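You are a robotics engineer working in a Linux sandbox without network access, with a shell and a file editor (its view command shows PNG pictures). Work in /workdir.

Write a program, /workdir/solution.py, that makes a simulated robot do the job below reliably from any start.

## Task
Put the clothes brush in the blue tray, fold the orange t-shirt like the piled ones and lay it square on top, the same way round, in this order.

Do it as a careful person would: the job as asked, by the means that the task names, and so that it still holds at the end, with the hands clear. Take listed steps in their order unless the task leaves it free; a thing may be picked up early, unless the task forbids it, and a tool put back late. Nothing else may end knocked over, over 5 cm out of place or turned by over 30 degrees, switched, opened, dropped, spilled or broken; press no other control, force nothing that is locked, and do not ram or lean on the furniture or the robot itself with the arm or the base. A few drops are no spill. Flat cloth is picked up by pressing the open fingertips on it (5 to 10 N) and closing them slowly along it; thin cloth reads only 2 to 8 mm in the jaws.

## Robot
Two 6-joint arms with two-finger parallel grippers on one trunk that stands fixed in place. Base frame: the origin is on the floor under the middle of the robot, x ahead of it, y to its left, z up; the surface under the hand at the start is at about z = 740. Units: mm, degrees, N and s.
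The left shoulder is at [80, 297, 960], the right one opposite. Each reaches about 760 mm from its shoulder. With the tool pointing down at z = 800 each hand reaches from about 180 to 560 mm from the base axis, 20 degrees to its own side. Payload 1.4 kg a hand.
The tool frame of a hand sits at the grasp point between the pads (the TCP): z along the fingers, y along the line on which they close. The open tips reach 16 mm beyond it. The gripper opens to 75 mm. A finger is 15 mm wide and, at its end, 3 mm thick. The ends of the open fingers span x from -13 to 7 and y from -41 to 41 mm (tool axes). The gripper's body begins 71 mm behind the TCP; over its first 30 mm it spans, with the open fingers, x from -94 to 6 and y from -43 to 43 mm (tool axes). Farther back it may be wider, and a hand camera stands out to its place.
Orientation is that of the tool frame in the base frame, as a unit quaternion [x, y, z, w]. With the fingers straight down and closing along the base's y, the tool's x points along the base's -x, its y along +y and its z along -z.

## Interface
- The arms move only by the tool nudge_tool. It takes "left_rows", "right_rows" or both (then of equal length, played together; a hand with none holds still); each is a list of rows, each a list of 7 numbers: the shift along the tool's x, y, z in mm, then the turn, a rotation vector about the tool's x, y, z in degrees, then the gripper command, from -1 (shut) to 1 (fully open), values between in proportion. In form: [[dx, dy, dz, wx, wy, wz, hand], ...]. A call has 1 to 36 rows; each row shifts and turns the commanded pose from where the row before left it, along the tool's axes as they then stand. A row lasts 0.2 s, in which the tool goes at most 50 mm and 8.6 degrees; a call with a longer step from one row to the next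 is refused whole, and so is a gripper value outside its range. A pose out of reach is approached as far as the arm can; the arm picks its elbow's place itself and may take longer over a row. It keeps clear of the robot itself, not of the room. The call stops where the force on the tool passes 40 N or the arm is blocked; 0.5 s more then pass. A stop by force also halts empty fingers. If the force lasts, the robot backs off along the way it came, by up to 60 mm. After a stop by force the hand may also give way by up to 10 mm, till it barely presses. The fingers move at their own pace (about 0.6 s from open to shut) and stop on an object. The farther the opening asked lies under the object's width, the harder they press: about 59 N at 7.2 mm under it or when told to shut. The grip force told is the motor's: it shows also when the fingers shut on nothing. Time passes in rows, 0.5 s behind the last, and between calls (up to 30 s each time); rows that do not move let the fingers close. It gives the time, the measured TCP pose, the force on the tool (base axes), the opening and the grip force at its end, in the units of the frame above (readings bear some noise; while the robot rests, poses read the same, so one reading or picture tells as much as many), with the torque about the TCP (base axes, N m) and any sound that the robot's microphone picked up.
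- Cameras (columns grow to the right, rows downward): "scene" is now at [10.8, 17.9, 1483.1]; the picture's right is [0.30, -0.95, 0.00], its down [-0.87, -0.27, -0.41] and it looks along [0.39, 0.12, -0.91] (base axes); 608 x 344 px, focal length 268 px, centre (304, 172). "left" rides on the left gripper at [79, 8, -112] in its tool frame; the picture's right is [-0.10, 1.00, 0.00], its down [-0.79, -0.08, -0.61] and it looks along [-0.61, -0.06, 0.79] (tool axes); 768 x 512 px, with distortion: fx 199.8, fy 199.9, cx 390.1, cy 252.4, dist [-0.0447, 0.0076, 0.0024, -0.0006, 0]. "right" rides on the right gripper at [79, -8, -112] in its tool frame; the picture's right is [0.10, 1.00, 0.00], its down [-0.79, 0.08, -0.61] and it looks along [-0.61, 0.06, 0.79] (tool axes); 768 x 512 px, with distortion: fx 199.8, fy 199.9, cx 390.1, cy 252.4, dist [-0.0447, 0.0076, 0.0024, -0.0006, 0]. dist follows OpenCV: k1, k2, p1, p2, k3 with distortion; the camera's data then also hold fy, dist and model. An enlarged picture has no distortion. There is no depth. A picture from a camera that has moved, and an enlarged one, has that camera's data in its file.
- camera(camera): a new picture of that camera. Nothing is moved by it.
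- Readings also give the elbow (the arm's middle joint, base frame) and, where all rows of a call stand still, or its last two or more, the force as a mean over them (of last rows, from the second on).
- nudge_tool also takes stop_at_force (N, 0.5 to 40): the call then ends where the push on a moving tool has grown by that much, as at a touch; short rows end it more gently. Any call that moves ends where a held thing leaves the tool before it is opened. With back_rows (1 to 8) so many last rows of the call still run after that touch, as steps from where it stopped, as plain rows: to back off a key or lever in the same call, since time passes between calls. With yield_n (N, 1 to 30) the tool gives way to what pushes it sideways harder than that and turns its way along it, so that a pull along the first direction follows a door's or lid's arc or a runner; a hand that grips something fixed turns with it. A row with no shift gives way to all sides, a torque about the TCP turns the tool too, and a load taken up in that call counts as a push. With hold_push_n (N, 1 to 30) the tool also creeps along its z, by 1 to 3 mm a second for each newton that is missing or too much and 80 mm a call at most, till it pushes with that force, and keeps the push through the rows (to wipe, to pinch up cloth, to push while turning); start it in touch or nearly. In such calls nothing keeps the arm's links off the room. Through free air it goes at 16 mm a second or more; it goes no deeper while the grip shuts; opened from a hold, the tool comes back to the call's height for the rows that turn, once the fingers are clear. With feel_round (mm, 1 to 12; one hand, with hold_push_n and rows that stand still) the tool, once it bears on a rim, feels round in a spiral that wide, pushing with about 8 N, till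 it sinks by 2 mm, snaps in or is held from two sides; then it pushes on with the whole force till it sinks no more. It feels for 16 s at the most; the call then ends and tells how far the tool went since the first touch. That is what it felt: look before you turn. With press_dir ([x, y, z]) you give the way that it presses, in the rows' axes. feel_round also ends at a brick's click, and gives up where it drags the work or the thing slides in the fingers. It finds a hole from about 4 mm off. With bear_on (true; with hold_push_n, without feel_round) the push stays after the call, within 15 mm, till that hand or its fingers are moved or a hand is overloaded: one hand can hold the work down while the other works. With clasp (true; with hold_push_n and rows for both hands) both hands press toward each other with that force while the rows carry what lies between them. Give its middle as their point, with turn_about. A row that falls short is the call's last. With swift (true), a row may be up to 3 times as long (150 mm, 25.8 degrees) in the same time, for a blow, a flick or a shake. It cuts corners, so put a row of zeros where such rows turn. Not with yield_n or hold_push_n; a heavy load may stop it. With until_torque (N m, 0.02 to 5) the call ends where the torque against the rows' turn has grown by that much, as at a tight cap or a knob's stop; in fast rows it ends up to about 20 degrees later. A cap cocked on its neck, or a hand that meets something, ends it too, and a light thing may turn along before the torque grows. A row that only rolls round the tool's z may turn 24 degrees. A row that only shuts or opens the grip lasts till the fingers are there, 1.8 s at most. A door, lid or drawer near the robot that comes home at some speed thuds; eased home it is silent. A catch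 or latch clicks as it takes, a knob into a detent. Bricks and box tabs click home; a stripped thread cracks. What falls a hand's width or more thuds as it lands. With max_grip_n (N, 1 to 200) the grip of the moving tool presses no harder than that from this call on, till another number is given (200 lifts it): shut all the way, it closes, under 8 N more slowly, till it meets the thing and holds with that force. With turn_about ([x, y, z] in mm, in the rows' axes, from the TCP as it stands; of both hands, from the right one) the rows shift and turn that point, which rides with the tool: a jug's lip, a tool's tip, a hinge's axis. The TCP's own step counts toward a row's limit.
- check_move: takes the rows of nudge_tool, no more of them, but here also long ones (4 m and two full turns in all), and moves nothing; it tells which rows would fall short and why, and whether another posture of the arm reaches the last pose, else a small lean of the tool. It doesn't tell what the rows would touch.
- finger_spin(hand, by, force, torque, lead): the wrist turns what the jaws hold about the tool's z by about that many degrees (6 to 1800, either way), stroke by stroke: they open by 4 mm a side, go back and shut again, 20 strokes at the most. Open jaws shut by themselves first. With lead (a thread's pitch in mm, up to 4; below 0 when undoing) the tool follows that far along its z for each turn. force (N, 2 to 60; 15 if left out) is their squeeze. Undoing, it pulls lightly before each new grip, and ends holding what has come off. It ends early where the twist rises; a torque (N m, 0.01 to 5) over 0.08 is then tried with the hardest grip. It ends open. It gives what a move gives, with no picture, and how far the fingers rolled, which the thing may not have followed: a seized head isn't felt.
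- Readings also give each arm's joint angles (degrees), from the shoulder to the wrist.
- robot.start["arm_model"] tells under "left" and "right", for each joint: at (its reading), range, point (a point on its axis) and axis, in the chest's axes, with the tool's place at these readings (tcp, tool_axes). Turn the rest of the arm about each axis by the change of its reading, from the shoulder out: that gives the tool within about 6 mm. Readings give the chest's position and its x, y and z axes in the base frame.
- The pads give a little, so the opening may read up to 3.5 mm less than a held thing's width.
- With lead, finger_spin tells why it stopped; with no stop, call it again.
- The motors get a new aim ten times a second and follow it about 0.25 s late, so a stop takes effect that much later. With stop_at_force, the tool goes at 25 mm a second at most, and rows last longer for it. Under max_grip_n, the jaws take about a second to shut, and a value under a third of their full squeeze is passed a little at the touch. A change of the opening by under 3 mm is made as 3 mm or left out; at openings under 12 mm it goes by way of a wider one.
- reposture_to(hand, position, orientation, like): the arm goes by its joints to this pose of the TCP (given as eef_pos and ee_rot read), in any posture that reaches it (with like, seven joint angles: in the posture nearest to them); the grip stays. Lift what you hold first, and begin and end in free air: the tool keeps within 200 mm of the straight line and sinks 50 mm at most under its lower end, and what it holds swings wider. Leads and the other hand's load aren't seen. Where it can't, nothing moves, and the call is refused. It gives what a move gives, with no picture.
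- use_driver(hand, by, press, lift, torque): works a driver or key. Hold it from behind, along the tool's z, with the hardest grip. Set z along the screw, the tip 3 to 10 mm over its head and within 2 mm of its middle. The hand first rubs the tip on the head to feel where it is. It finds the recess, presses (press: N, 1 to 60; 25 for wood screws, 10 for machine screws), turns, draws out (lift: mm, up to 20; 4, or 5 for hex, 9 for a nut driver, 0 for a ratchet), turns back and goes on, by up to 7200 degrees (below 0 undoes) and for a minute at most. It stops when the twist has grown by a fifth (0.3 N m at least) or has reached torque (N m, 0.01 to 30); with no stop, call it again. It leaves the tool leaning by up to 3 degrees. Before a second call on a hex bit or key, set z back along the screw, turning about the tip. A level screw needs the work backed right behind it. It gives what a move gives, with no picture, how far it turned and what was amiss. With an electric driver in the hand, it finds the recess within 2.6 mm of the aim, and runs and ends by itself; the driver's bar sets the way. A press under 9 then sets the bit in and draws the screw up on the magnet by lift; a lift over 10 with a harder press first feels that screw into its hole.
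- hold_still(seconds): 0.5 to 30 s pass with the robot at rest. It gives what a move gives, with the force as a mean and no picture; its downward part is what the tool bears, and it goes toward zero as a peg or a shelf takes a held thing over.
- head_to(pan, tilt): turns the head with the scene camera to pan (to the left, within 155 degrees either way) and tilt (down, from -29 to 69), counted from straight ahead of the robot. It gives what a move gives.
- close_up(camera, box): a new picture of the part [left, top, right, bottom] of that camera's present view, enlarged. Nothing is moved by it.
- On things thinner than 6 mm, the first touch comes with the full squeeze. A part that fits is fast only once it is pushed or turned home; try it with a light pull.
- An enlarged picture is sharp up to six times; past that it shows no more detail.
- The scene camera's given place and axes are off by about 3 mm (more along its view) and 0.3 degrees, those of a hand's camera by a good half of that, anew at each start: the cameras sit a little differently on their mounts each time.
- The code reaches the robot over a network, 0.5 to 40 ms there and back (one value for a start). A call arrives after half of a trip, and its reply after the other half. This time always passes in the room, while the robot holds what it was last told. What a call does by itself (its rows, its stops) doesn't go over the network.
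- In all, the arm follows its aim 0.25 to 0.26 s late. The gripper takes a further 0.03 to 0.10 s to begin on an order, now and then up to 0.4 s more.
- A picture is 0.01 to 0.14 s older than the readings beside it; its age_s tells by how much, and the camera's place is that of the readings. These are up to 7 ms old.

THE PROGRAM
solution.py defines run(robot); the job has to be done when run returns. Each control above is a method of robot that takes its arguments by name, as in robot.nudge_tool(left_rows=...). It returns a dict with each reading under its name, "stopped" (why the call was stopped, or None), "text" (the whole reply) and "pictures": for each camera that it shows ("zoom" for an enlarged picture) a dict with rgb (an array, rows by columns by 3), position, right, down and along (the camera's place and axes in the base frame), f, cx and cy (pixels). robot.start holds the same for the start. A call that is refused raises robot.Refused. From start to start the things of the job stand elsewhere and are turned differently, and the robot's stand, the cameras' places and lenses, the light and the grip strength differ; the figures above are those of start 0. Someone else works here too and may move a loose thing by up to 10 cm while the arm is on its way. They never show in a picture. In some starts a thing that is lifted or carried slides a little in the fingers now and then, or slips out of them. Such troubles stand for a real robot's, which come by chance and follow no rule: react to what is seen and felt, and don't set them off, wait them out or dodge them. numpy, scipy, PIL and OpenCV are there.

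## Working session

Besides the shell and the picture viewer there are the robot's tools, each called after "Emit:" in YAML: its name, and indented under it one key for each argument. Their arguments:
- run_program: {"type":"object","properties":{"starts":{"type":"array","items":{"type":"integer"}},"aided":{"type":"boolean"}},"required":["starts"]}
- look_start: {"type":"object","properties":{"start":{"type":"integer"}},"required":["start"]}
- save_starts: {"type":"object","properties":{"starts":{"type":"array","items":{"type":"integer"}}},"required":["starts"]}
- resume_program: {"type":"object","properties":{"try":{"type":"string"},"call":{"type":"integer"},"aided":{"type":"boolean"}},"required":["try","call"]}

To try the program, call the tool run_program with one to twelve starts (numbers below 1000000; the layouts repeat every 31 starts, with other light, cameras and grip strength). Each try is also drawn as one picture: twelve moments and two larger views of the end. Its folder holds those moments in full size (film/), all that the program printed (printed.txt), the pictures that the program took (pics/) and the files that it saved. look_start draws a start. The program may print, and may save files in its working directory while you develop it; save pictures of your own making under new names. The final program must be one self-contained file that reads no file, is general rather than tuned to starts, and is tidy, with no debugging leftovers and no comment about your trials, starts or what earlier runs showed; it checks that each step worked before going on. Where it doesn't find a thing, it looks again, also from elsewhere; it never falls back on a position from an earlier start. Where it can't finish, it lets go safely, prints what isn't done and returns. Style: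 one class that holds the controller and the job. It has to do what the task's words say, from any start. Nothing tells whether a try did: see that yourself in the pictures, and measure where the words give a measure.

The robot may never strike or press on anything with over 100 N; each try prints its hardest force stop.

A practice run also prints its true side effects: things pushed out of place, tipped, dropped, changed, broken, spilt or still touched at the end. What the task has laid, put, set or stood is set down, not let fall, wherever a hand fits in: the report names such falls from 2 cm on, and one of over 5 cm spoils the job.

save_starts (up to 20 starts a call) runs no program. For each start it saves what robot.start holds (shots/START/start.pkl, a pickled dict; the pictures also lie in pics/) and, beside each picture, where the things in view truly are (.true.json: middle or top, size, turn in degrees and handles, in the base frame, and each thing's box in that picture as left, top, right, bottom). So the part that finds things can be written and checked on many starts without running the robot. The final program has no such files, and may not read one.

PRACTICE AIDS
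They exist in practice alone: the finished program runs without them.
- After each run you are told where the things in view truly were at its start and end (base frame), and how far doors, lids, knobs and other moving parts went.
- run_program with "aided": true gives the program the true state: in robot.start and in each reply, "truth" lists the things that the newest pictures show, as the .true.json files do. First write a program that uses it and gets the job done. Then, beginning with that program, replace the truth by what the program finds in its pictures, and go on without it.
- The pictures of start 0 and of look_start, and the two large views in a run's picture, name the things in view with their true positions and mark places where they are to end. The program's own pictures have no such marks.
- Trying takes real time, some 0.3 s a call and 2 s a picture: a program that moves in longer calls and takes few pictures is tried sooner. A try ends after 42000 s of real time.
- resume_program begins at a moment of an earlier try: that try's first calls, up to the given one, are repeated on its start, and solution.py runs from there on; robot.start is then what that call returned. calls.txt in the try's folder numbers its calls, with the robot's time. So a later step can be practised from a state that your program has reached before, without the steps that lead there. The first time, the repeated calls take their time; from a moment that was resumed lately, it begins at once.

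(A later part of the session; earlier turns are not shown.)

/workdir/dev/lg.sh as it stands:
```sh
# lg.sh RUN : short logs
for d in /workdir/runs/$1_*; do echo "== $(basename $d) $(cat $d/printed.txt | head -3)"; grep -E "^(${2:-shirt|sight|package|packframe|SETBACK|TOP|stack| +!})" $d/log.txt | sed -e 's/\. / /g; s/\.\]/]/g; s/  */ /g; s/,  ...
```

Emit:
run_program:
  starts: [529,531,536,539,545,551]

```text
start 529: the program ran to its end; ended at 258 s after 96 calls; force stops 0; side effects: none; picture: runs/025_start529/film.png
truly, at the start (base frame, mm): clothes brush middle [413.0, -230.0, 757.0], turned -29.0 degrees; tee tray top [602.0, -343.0, 744.0], turned -57.0 degrees; orange t-shirt middle [454.0, 90.0, 742.0], its own corners (two of the hem, then the upper outer ends) [[204.0, -105.0, 742.0], [185.0, 259.0, 743.0], [567.0, 371.0, 743.0], [595.0, -177.0, 743.0]], the middle of its top edge [678.0, 102.0, 742.0], 100% lying open; folded club shirt middle [304.0, -424.0, 771.0], turned -90.0 degrees; folded club shirt middle [301.0, -433.0, 750.0], turned -92.0 degrees; remote middle [249.0, -770.0, 749.0], turned -10.0 degrees; preamp middle [389.0, -780.0, 751.0], turned -98.0 degrees; badge carton middle [614.0, -570.0, 770.0], turned -90.0 degrees; mailer left inner wall middle [306.0, -891.0, 741.0], turned to 0.0 degrees (shut 90.0, open 0.0); mailer left wall top middle [306.0, -925.0, 741.0], turned to 0.0 degrees (shut 90.0, open 0.0); paper tape roll middle [224.0, 410.0, 752.0], turned -90.0 degrees; blue tray middle [602.0, -343.0, 751.0], turned -57.0 degrees; mailer left outer wall middle [306.0, -960.0, 741.0], turned to -0.0 degrees (shut 90.0, open 0.0)
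truly, at the end (base frame, mm): clothes brush middle [600.0, -337.0, 761.0], turned -58.0 degrees; tee tray top [602.0, -343.0, 744.0], turned -57.0 degrees; orange t-shirt middle [306.0, -428.0, 793.0], its own corners (two of the hem, then the upper outer ends) [[425.0, -358.0, 786.0], [428.0, -519.0, 769.0], [351.0, -417.0, 792.0], [359.0, -420.0, 787.0]], the middle of its top edge [425.0, -446.0, 785.0], 30% lying open; folded club shirt middle [304.0, -424.0, 771.0], turned -90.0 degrees; folded club shirt middle [301.0, -433.0, 750.0], turned -92.0 degrees; paper tape roll middle [224.0, 410.0, 752.0], turned -90.0 degrees; remote middle [249.0, -770.0, 749.0], turned -10.0 degrees; preamp middle [389.0, -780.0, 751.0], turned -98.0 degrees; badge carton middle [614.0, -570.0, 770.0], turned -90.0 degrees; mailer left inner wall middle [306.0, -891.0, 741.0], turned to 0.0 degrees (shut 90.0, open 0.0); blue tray middle [602.0, -343.0, 751.0], turned -57.0 degrees; mailer left wall top middle [306.0, -925.0, 741.0], turned to 0.0 degrees (shut 90.0, open 0.0)
truly, parts that move: mailer left inner wall turns from 90 (shut) to 0 (open) degrees: 0 at the start, 0 to 0 on the way, 0 at the end; mailer left wall top turns from 90 (shut) to 0 (open) degrees: 0 at the start, 0 to 0 on the way, 0 at the end; mailer left outer wall turns from 90 (shut) to 0 (open) degrees: -0 at the start, -0 to -0 on the way, -0 at the end; room door lever turns from 0 (shut) to 40 (open) degrees: -0 at the start, -0 to -0 on the way, -0 at the end

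start 531: the program ran to its end; ended at 212 s after 83 calls; force stops 0; side effects: none; picture: runs/025_start531/film.png
truly, at the start (base frame, mm): clothes brush middle [381.0, -35.0, 757.0], turned -47.0 degrees; tee tray top [636.0, -230.0, 744.0], turned -93.0 degrees; orange t-shirt middle [554.0, 240.0, 742.0], its own corners (two of the hem, then the upper outer ends) [[304.0, 45.0, 742.0], [285.0, 409.0, 743.0], [667.0, 521.0, 743.0], [695.0, -27.0, 743.0]], the middle of its top edge [778.0, 252.0, 742.0], 100% lying open; folded club shirt middle [412.0, -257.0, 771.0], turned -87.0 degrees; folded club shirt middle [411.0, -264.0, 750.0], turned -90.0 degrees; blue tray middle [636.0, -230.0, 751.0], turned -93.0 degrees; paper tape roll middle [324.0, 560.0, 752.0], turned -90.0 degrees
truly, at the end (base frame, mm): clothes brush middle [637.0, -227.0, 761.0], turned -96.0 degrees; tee tray top [636.0, -230.0, 744.0], turned -93.0 degrees; orange t-shirt middle [399.0, -259.0, 796.0], its own corners (two of the hem, then the upper outer ends) [[527.0, -183.0, 791.0], [529.0, -301.0, 787.0], [431.0, -272.0, 786.0], [436.0, -268.0, 788.0]], the middle of its top edge [513.0, -255.0, 789.0], 28% lying open; paper tape roll middle [324.0, 560.0, 752.0], turned -90.0 degrees; remote middle [349.0, -620.0, 749.0], turned -10.0 degrees; preamp middle [489.0, -630.0, 751.0], turned -98.0 degrees; mailer left inner wall middle [406.0, -741.0, 741.0], turned to 0.0 degrees (shut 90.0, open 0.0); mailer left wall top middle [406.0, -775.0, 741.0], turned to 0.0 degrees (shut 90.0, open 0.0); mailer left front ear middle [317.0, -819.0, 741.0], turned to -0.0 degrees (shut 90.0, open 0.0); mailer left outer wall middle [406.0, -810.0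, 741.0], turned to -0.0 degrees (shut 90.0, open 0.0); folded club shirt middle [412.0, -257.0, 771.0], turned -87.0 degrees; folded club shirt middle [411.0, -264.0, 750.0], turned -90.0 degrees; mailer left back ear middle [495.0, -819.0, 741.0], turned to 0.0 degrees (shut 90.0, open 0.0); mailer front wall middle [316.0, -940.0, 741.0], turned to 0.0 degrees (shut 90.0, open 0.0); mailer left lid wing middle [586.0, -830.0, 741.0], turned to 0.0 degrees (shut 90.0, open 0.0)
truly, parts that move: mailer left inner wall turns from 90 (shut) to 0 (open) degrees: 0 at the start, 0 to 0 on the way, 0 at the end; mailer left wall top turns from 90 (shut) to 0 (open) degrees: 0 at the start, 0 to 0 on the way, 0 at the end; mailer left front ear turns from 90 (shut) to 0 (open) degrees: -0 at the start, -0 to -0 on the way, -0 at the end; mailer left outer wall turns from 90 (shut) to 0 (open) degrees: -0 at the start, -0 to -0 on the way, -0 at the end; mailer left back ear turns from 90 (shut) to 0 (open) degrees: 0 at the start, 0 to 0 on the way, 0 at the end; mailer front wall turns from 90 (shut) to 0 (open) degrees: 0 at the start, 0 to 0 on the way, 0 at the end; mailer left lid wing turns from 90 (shut) to 0 (open) degrees: 0 at the start, 0 to 0 on the way, 0 at the end

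start 536: the program ran to its end; ended at 264 s after 92 calls; force stops 0; side effects: none; picture: runs/025_start536/film.png
truly, at the start (base frame, mm): clothes brush middle [415.0, -200.0, 757.0], turned -17.0 degrees; tee tray top [617.0, -274.0, 744.0], turned -105.0 degrees; orange t-shirt middle [454.0, 140.0, 742.0], its own corners (two of the hem, then the upper outer ends) [[204.0, -55.0, 742.0], [185.0, 309.0, 743.0], [567.0, 421.0, 743.0], [595.0, -127.0, 743.0]], the middle of its top edge [678.0, 152.0, 742.0], 100% lying open; folded club shirt middle [307.0, -395.0, 771.0], turned -88.0 degrees; folded club shirt middle [306.0, -402.0, 750.0], turned -90.0 degrees; blue tray middle [617.0, -274.0, 751.0], turned -105.0 degrees; paper tape roll middle [224.0, 460.0, 752.0], turned -90.0 degrees
truly, at the end (base frame, mm): clothes brush middle [613.0, -271.0, 761.0], turned -102.0 degrees; tee tray top [617.0, -274.0, 744.0], turned -105.0 degrees; orange t-shirt middle [286.0, -403.0, 794.0], its own corners (two of the hem, then the upper outer ends) [[389.0, -336.0, 787.0], [395.0, -445.0, 797.0], [340.0, -394.0, 797.0], [342.0, -409.0, 787.0]], the middle of its top edge [410.0, -386.0, 783.0], 29% lying open; folded club shirt middle [307.0, -395.0, 771.0], turned -88.0 degrees; paper tape roll middle [224.0, 460.0, 752.0], turned -90.0 degrees; folded club shirt middle [306.0, -402.0, 750.0], turned -90.0 degrees; remote middle [249.0, -720.0, 749.0], turned -10.0 degrees; preamp middle [389.0, -730.0, 751.0], turned -98.0 degrees; mailer left inner wall middle [306.0, -841.0, 741.0], turned to 0.0 degrees (shut 90.0, open 0.0); badge carton middle [614.0, -520.0, 770.0], turned -90.0 degrees; mailer left wall top middle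 [306.0, -875.0, 741.0], turned to 0.0 degrees (shut 90.0, open 0.0); mailer left outer wall middle [306.0, -910.0, 741.0], turned to -0.0 degrees (shut 90.0, open 0.0); mailer left front ear middle [217.0, -919.0, 741.0], turned to -0.0 degrees (shut 90.0, open 0.0); mailer left back ear middle [395.0, -919.0, 741.0], turned to 0.0 degrees (shut 90.0, open 0.0)
truly, parts that move: mailer left inner wall turns from 90 (shut) to 0 (open) degrees: 0 at the start, 0 to 0 on the way, 0 at the end; mailer left wall top turns from 90 (shut) to 0 (open) degrees: 0 at the start, 0 to 0 on the way, 0 at the end; mailer left outer wall turns from 90 (shut) to 0 (open) degrees: -0 at the start, -0 to -0 on the way, -0 at the end; mailer left front ear turns from 90 (shut) to 0 (open) degrees: -0 at the start, -0 to -0 on the way, -0 at the end; mailer left back ear turns from 90 (shut) to 0 (open) degrees: 0 at the start, 0 to 0 on the way, 0 at the end

start 539: the program ran to its end; ended at 201 s after 80 calls; force stops 0; side effects: none; picture: runs/025_start539/film.png
truly, at the start (base frame, mm): clothes brush middle [362.0, -49.0, 757.0], turned 12.0 degrees; tee tray top [700.0, -183.0, 744.0], turned -103.0 degrees; orange t-shirt middle [554.0, 290.0, 742.0], its own corners (two of the hem, then the upper outer ends) [[304.0, 95.0, 742.0], [285.0, 459.0, 743.0], [667.0, 571.0, 743.0], [695.0, 23.0, 743.0]], the middle of its top edge [778.0, 302.0, 742.0], 100% lying open; folded club shirt middle [419.0, -221.0, 771.0], turned -87.0 degrees; folded club shirt middle [419.0, -227.0, 750.0], turned -89.0 degrees; paper tape roll middle [324.0, 610.0, 752.0], turned -90.0 degrees; blue tray middle [700.0, -183.0, 751.0], turned -103.0 degrees
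truly, at the end (base frame, mm): clothes brush middle [703.0, -169.0, 761.0], turned -107.0 degrees; tee tray top [693.0, -183.0, 744.0], turned -102.0 degrees; orange t-shirt middle [445.0, 92.0, 751.0], its own corners (two of the hem, then the upper outer ends) [[331.0, 126.0, 745.0], [310.0, 86.0, 742.0], [449.0, 122.0, 748.0], [416.0, 78.0, 759.0]], the middle of its top edge [335.0, 109.0, 742.0], 28% lying open; remote middle [349.0, -570.0, 749.0], turned -10.0 degrees; paper tape roll middle [324.0, 610.0, 752.0], turned -90.0 degrees; mailer left inner wall middle [406.0, -691.0, 741.0], turned to 0.0 degrees (shut 90.0, open 0.0); preamp middle [489.0, -580.0, 751.0], turned -98.0 degrees; mailer left wall top middle [406.0, -725.0, 741.0], turned to 0.0 degrees (shut 90.0, open 0.0); mailer left front ear middle [317.0, -769.0, 741.0], turned to -0.0 degrees (shut 90.0, open 0.0); mailer left outer wall middle [406.0, -760.0, 741.0], turned to -0.0 degrees (shut 90.0, open 0.0); mailer left back ear middle [495.0, -769.0, 741.0], turned to 0.0 degrees (shut 90.0, open 0.0); folded club shirt middle [420.0, -218.0, 771.0], turned -88.0 degrees; mailer front wall middle [316.0, -890.0, 741.0], turned to 0.0 degrees (shut 90.0, open 0.0); folded club shirt middle [419.0, -226.0, 750.0], turned -90.0 degrees; mailer middle [406.0, -890.0, 741.0], turned -90.0 degrees; mailer left lid wing middle [586.0, -780.0, 741.0], turned to 0.0 degrees (shut 90.0, open 0.0)
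truly, parts that move: mailer left inner wall turns from 90 (shut) to 0 (open) degrees: 0 at the start, 0 to 0 on the way, 0 at the end; mailer left wall top turns from 90 (shut) to 0 (open) degrees: 0 at the start, 0 to 0 on the way, 0 at the end; mailer left outer wall turns from 90 (shut) to 0 (open) degrees: -0 at the start, -0 to -0 on the way, -0 at the end; mailer left back ear turns from 90 (shut) to 0 (open) degrees: 0 at the start, 0 to 0 on the way, 0 at the end; mailer left lid wing turns from 90 (shut) to 0 (open) degrees: 0 at the start, 0 to 0 on the way, 0 at the end; mailer back wall turns from 90 (shut) to 0 (open) degrees: -0 at the start, -0 to -0 on the way, -0 at the end; mailer left front ear turns from 90 (shut) to 0 (open) degrees: -0 at the start, -0 to -0 on the way, -0 at the end; mailer front wall turns from 90 (shut) to 0 (open) degrees: 0 at the start, 0 to 0 on the way, 0 at the end
Not done: lay the t-shirt on the pile (the pinch missed the cloth).

start 545: the program ran to its end; ended at 231 s after 88 calls; force stops 0; side effects: none; picture: runs/025_start545/film.png
truly, at the start (base frame, mm): clothes brush middle [426.0, -173.0, 757.0], turned -28.0 degrees; tee tray top [612.0, -322.0, 744.0], turned -96.0 degrees; orange t-shirt middle [500.0, 72.0, 742.0], its own corners (two of the hem, then the upper outer ends) [[252.0, -126.0, 742.0], [229.0, 238.0, 743.0], [609.0, 354.0, 743.0], [644.0, -193.0, 743.0]], the middle of its top edge [724.0, 86.0, 742.0], 100% lying open; folded club shirt middle [356.0, -413.0, 771.0], turned -88.0 degrees; folded club shirt middle [355.0, -420.0, 750.0], turned -90.0 degrees; paper tape roll middle [274.0, 410.0, 752.0], turned -90.0 degrees; blue tray middle [612.0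, -322.0, 751.0], turned -96.0 degrees
truly, at the end (base frame, mm): clothes brush middle [624.0, -309.0, 761.0], turned -98.0 degrees; tee tray top [612.0, -322.0, 744.0], turned -96.0 degrees; orange t-shirt middle [350.0, -414.0, 796.0], its own corners (two of the hem, then the upper outer ends) [[446.0, -362.0, 787.0], [463.0, -499.0, 790.0], [431.0, -386.0, 789.0], [395.0, -441.0, 790.0]], the middle of its top edge [471.0, -398.0, 783.0], 27% lying open; folded club shirt middle [356.0, -413.0, 771.0], turned -88.0 degrees; folded club shirt middle [355.0, -420.0, 750.0], turned -90.0 degrees; paper tape roll middle [274.0, 410.0, 752.0], turned -90.0 degrees; remote middle [299.0, -770.0, 749.0], turned -10.0 degrees; preamp middle [439.0, -780.0, 751.0], turned -98.0 degrees; badge carton middle [664.0, -570.0, 770.0], turned -90.0 degrees; mailer left inner wall middle [356.0, -891.0, 741.0], turned to 0.0 degrees (shut 90.0, open 0.0); mailer left wall top middle [356.0, -925.0, 741.0], turned to 0.0 degrees (shut 90.0, open 0.0); blue tray middle [612.0, -322.0, 751.0], turned -96.0 degrees
truly, parts that move: mailer left inner wall turns from 90 (shut) to 0 (open) degrees: 0 at the start, 0 to 0 on the way, 0 at the end; mailer left wall top turns from 90 (shut) to 0 (open) degrees: 0 at the start, 0 to 0 on the way, 0 at the end

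start 551: the program ran to its end; ended at 220 s after 83 calls; force stops 0; side effects: none; picture: runs/025_start551/film.png
truly, at the start (base frame, mm): clothes brush middle [405.0, 44.0, 757.0], turned 11.0 degrees; tee tray top [627.0, -124.0, 744.0], turned -91.0 degrees; orange t-shirt middle [504.0, 290.0, 742.0], its own corners (two of the hem, then the upper outer ends) [[254.0, 95.0, 742.0], [235.0, 459.0, 743.0], [617.0, 571.0, 743.0], [645.0, 23.0, 743.0]], the middle of its top edge [728.0, 302.0, 742.0], 100% lying open; remote middle [299.0, -570.0, 749.0], turned -10.0 degrees; preamp middle [439.0, -580.0, 751.0], turned -98.0 degrees; folded club shirt middle [366.0, -231.0, 771.0], turned -87.0 degrees; folded club shirt middle [366.0, -238.0, 750.0], turned -90.0 degrees; mailer left inner wall middle [356.0, -691.0, 741.0], turned to 0.0 degrees (shut 90.0, open 0.0); mailer left wall top middle [356.0, -725.0, 741.0], turned to 0.0 degrees (shut 90.0, open 0.0); badge carton middle [664.0, -370.0, 770.0], turned -90.0 degrees; mailer left outer wall middle [356.0, -760.0, 741.0], turned to -0.0 degrees (shut 90.0, open 0.0); mailer left back ear middle [445.0, -769.0, 741.0], turned to 0.0 degrees (shut 90.0, open 0.0); mailer left front ear middle [267.0, -769.0, 741.0], turned to -0.0 degrees (shut 90.0, open 0.0); mailer left lid wing middle [536.0, -780.0, 741.0], turned to 0.0 degrees (shut 90.0, open 0.0)
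truly, at the end (base frame, mm): clothes brush middle [631.0, -123.0, 761.0], turned -95.0 degrees; tee tray top [627.0, -124.0, 744.0], turned -91.0 degrees; orange t-shirt middle [349.0, -221.0, 795.0], its own corners (two of the hem, then the upper outer ends) [[445.0, -173.0, 787.0], [476.0, -269.0, 787.0], [420.0, -206.0, 789.0], [371.0, -233.0, 786.0]], the middle of its top edge [477.0, -211.0, 783.0], 28% lying open; remote middle [299.0, -570.0, 749.0], turned -10.0 degrees; paper tape roll middle [274.0, 610.0, 752.0], turned -90.0 degrees; preamp middle [439.0, -580.0, 751.0], turned -98.0 degrees; mailer left inner wall middle [356.0, -691.0, 741.0], turned to 0.0 degrees (shut 90.0, open 0.0); mailer left wall top middle [356.0, -725.0, 741.0], turned to 0.0 degrees (shut 90.0, open 0.0); mailer left outer wall middle [356.0, -760.0, 741.0], turned to -0.0 degrees (shut 90.0, open 0.0); mailer left front ear middle [267.0, -769.0, 741.0], turned to -0.0 degrees (shut 90.0, open 0.0); mailer left back ear middle [445.0, -769.0, 741.0], turned to 0.0 degrees (shut 90.0, open 0.0); folded club shirt middle [374.0, -227.0, 771.0], turned -90.0 degrees; folded club shirt middle [371.0, -236.0, 750.0], turned -93.0 degrees; mailer left lid wing middle [536.0, -780.0, 741.0], turned to 0.0 degrees (shut 90.0, open 0.0); mailer front wall middle [266.0, -890.0, 741.0], turned to 0.0 degrees (shut 90.0, open 0.0); mailer middle [356.0, -890.0, 741.0], turned -90.0 degrees
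truly, parts that move: mailer left inner wall turns from 90 (shut) to 0 (open) degrees: 0 at the start, 0 to 0 on the way, 0 at the end; mailer left wall top turns from 90 (shut) to 0 (open) degrees: 0 at the start, 0 to 0 on the way, 0 at the end; mailer left outer wall turns from 90 (shut) to 0 (open) degrees: -0 at the start, -0 to -0 on the way, -0 at the end; mailer left back ear turns from 90 (shut) to 0 (open) degrees: 0 at the start, 0 to 0 on the way, 0 at the end; mailer left front ear turns from 90 (shut) to 0 (open) degrees: -0 at the start, -0 to -0 on the way, -0 at the end; mailer left lid wing turns from 90 (shut) to 0 (open) degrees: 0 at the start, 0 to 0 on the way, 0 at the end; mailer front wall turns from 90 (shut) to 0 (open) degrees: 0 at the start, 0 to 0 on the way, 0 at the end; mailer back wall turns from 90 (shut) to 0 (open) degrees: -0 at the start, -0 to -0 on the way, -0 at the end
```

```bash
cd /workdir/dev; sh lg.sh 025 'sight|package|packframe|SETBACK|TOP| +!' | tr '\n' ';' | sed 's/== /\n/g; s/sight //g; s/left/l/g; s/right/r/g' | cut -c1-700; python row.py 025 all 'move_shirt$,fold_in_half,turn_round$,pile,top' 200 780 -130 300 0.55 10
```

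```text
025_start529 ;l [214 244] [-2 13];SETBACK flip the pinch missed the cloth;l [213 248] [-2 10];l [506 328] [-3 -0];l [210 -71] [-3 8];l [ 508 -135] [-6 14];l [240 154] [-4 -2];r [239 -14] [-6 3];package [483 74] -2.6 [251 228] fill 0.897;packframe [484 72] -4.1 [252 229];package [401 55] 29.8 [258 228] fill 0.912;packframe [401 57] -150.8 [259 227];package [367 61] -1.7 [258 227] fill 0.922;packframe [368 62] 177.7 [258 227];l [487 149] [-6 14];r [481 -34] [-6 2];TOP size [250 254] box [248 256] angle -3.1 cam [ -14 -5 1072];
025_start531 ;l [312 393] [-0 7];l [612 484] [3 8];l [314 70] [ -1 -13];l [618 14] [ 3 -7];l [283 158] [-1 -3];r [278 -3] [-0 2];package [536 84] 0.0 [249 235] fill 0.878;packframe [537 84] -0.4 [250 235];package [410 57] 0.7 [261 233] fill 0.855;packframe [412 58] -177.3 [258 237];l [519 153] [-7 -3];r [528 -28] [-4 4];TOP size [246 242] box [245 242] angle -0.7 cam [ -36 -8 1067];
025_start536 ;l [206 290] [-2 16];SETBACK flip the pinch missed the cloth;l [205 290] [-2 14];l [505 375] [10 4];l [206 -26] [-2 10];l [514 -91] [7 7];l [249 148] [4 8];r [248 -3] [-3 -1];package [487 66] 0.0 [250 227] fill 0.881;packframe [486 67] 1.7 [247 230];package [374 52] 6.4 [243 229] fill 0.898;packframe [374 51] -172.8 [244 230];l [473 148] [1 7];r [493 -28] [2 4];TOP size [258 244] box [257 241] angle 3.5 cam [ -12 -7 1075];
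025_start539 Not done: lay the t-shirt on the pile (the pinch missed the cloth).;l [316 451] [-5 -2];l [614 536] [-6 -4];l [318 121] [-4 -6];l [621 66] [-3 -3];l [278 153] [-5 -5];r [275 5] [-13 -4];package [520 64] -0.9 [250 223] fill 0.892;packframe [520 64] -0.8 [251 223];package [435 97] -8.1 [255 226] fill 0.888;packframe [436 99] 170.0 [252 229];l [561 171] [-11 -6];r [530 -8] [-3 3];TOP size [233 206] box [219 200] angle -7.3 cam [ -41 -15 1062];
025_start545 ;l [263 223] [-7 7];l [550 306] [-10 0];l [268 23] [-6 5];l [571 -37] [-4 7];l [260 152] [-11 -0];r [260 11] [-11 5];package [491 90] -2.8 [243 208] fill 0.912;packframe [492 89] -1.8 [244 208];package [391 42] 2.0 [244 207] fill 0.931;packframe [390 43] -177.4 [244 207];l [495 124] [-13 11];r [502 -31] [-13 6];TOP size [260 239] box [246 240] angle 7.9 cam [ -26 -2 1070];
025_start551 ;l [263 444] [-1 -2];l [551 519] [ 2 -2];l [269 119] [-3 6];l [575 66] [-2 3];l [266 179] [-2 3];r [262 37] [-8 11];package [494 115] -6.0 [242 217] fill 0.881;packframe [494 114] -7.2 [240 221];package [372 56] -2.9 [248 219] fill 0.873;packframe [372 56] 176.9 [248 219];l [483 138] [-4 13];r [477 -16] [-5 2];TOP size [262 238] box [253 240] angle 4.7 cam [ -25 -14 1069];
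```

View /workdir/dev/t.png

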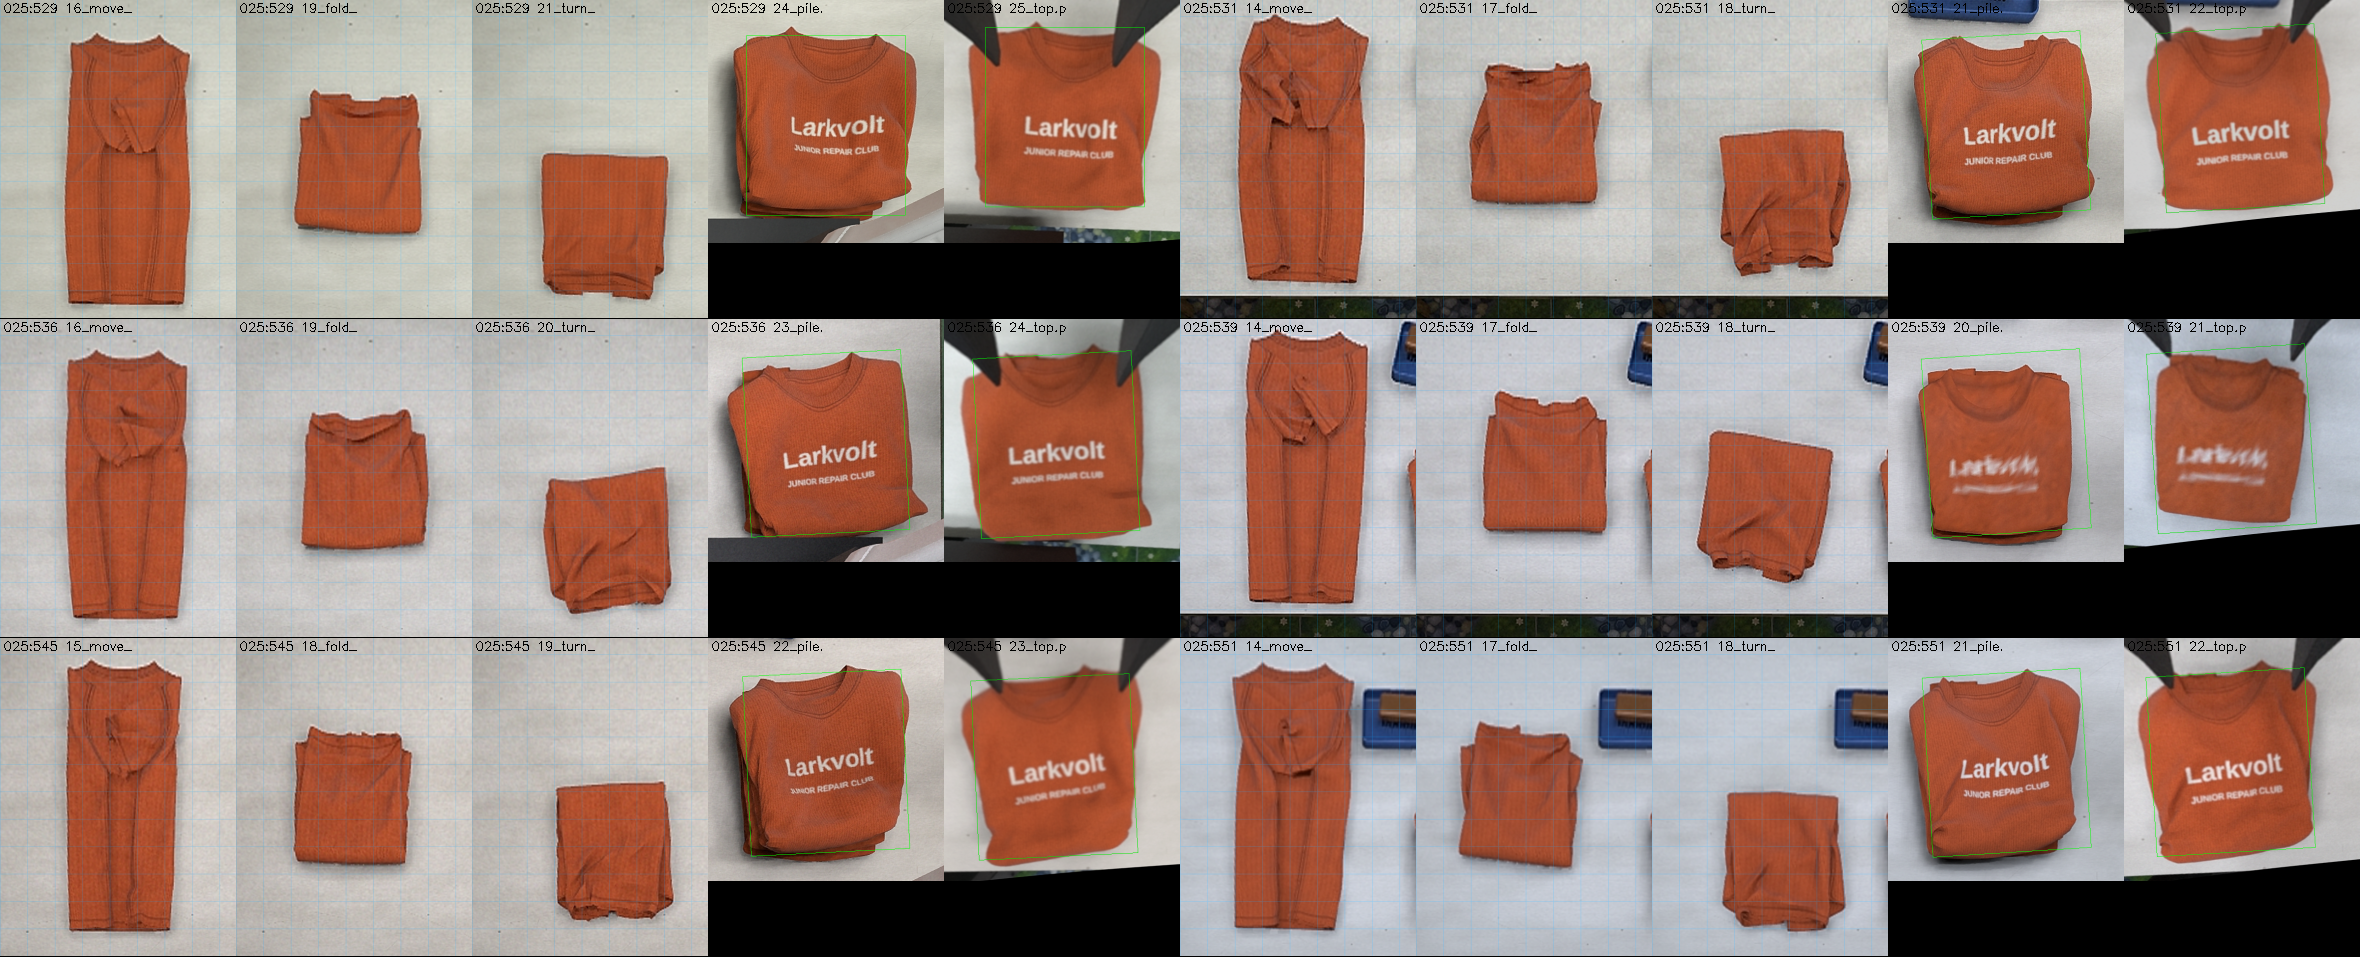

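```bash
cd /workdir/dev; python - <<'E'
import cv2,glob,numpy as np
ims=[]
for s,idx in ((529,(0,1,2,4)),(536,(0,1)),(539,(-2,-1))):
    fs=sorted(glob.glob(f'/workdir/runs/025_start{s}/h*.png'))
    for i in idx:
        im=cv2.imread(fs[i]); cv2.putText(im,f'{s} {fs[i][-13:-4]}',(3,12),0,0.42,(0,0,0),1); ims.append(im)
cv2.imwrite('t.png',np.hstack(ims))
E
grep -E "pinch" ../runs/025_start529/log.txt | head -5| cut -c1-150; grep -E "pinch" ../runs/025_start539/log.txt | tail -4 | cut -c1-170; grep -E "pinch|follow|release" ../runs/025_start551/log.txt | tail -6 | cut -c1-170
```

```text
17 [26.7/54] pinch  | l [218 244 744] z[-0.14 -0.01 -0.99] F[1 1 7] w30.1
20 [35.0/179] pinch  | l [216 251 744] z[-0.14 -0.04 -0.99] F[ 2 -1  9] w0.0
SETBACK flip the pinch missed the cloth
25 [45.8/209] pinch  | l [217 248 744] z[-0.14 -0.01 -0.99] F[2 1 6] w30.4
28 [50.5/260] pinch  | l [213 253 744] z[-0.14 -0.03 -0.99] F[ 1  0 10] w2.2
53 [122.7/734] pinch  | l [281 152 745] z[ 0.01 -0.26 -0.96] F[-1  1  7] w30.1 | r [280   7 751] z[ 0.03  0.42 -0.91] F[ 0 -1 13] w30.4
57 [131.7/825] pinch  | l [276 146 744] z[ 0.01 -0.27 -0.96] F[0 1 9] w2.4 | r [265   6 750] z[ 0.02  0.44 -0.9 ] F[ 0 -2 12] w1.9
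69 [176.2/1115] pinch  | l [562 173 747] z[-0.08 -0.55 -0.83] F[6 1 5] w45.0 | r [536 -10 753] z[ 0.02  0.34 -0.94] F[1 0 5] w44.5
73 [185.7/1237] pinch  | l [553 169 745] z[-0.09 -0.56 -0.82] F[-2  2  8] w0.0 | r [523  -6 751] z[-0.02  0.39 -0.92] F[ 0 -1  9] w6.7
69 [180.6/1095] pinch  | l [485 140 749] z[-0.02 -0.56 -0.83] F[-2  2  5] w44.8 | r [478 -19 750] z[ 0.    0.38 -0.93] F[-1 -1  6] w45.1
73 [194.8/1284] pinch  | l [471 149 744] z[-0.05 -0.59 -0.81] F[0 1 7] w7.3 | r [469 -16 748] z[-0.02  0.39 -0.92] F[ 0  0 10] w6.7
74 [198.6/1320] follow  | l [ 418  154 1024] z[-0.01 -0.58 -0.81] F[-1 -1 -2] w7.3 | r [ 412  -12 1027] z[-0.03  0.39 -0.92] F[-3 -1 -4] w6.4
75 [202.2/1348] follow  | l [ 497 -121 1032] z[ 0.24 -0.74 -0.63] F[-7  6 -4] w7.0 | r [ 508 -290 1032] z[ 0.24  0.36 -0.9 ] F[-8  4 -4] w6.4
77 [207.4/1393] follow  | l [ 269 -140  811] z[ 0.03 -0.58 -0.81] F[ 2 -1  2] w7.0 | r [ 283 -305  808] z[-0.03  0.38 -0.93] F[0 0 2] w6.4
78 [209.8/1414] release  | l [ 262 -101  888] z[ 0.03 -0.56 -0.83] F[-1  0 -2] w35.0 | r [ 280 -326  901] z[-0.06  0.39 -0.92] F[-1  2 -2] w35.3
```

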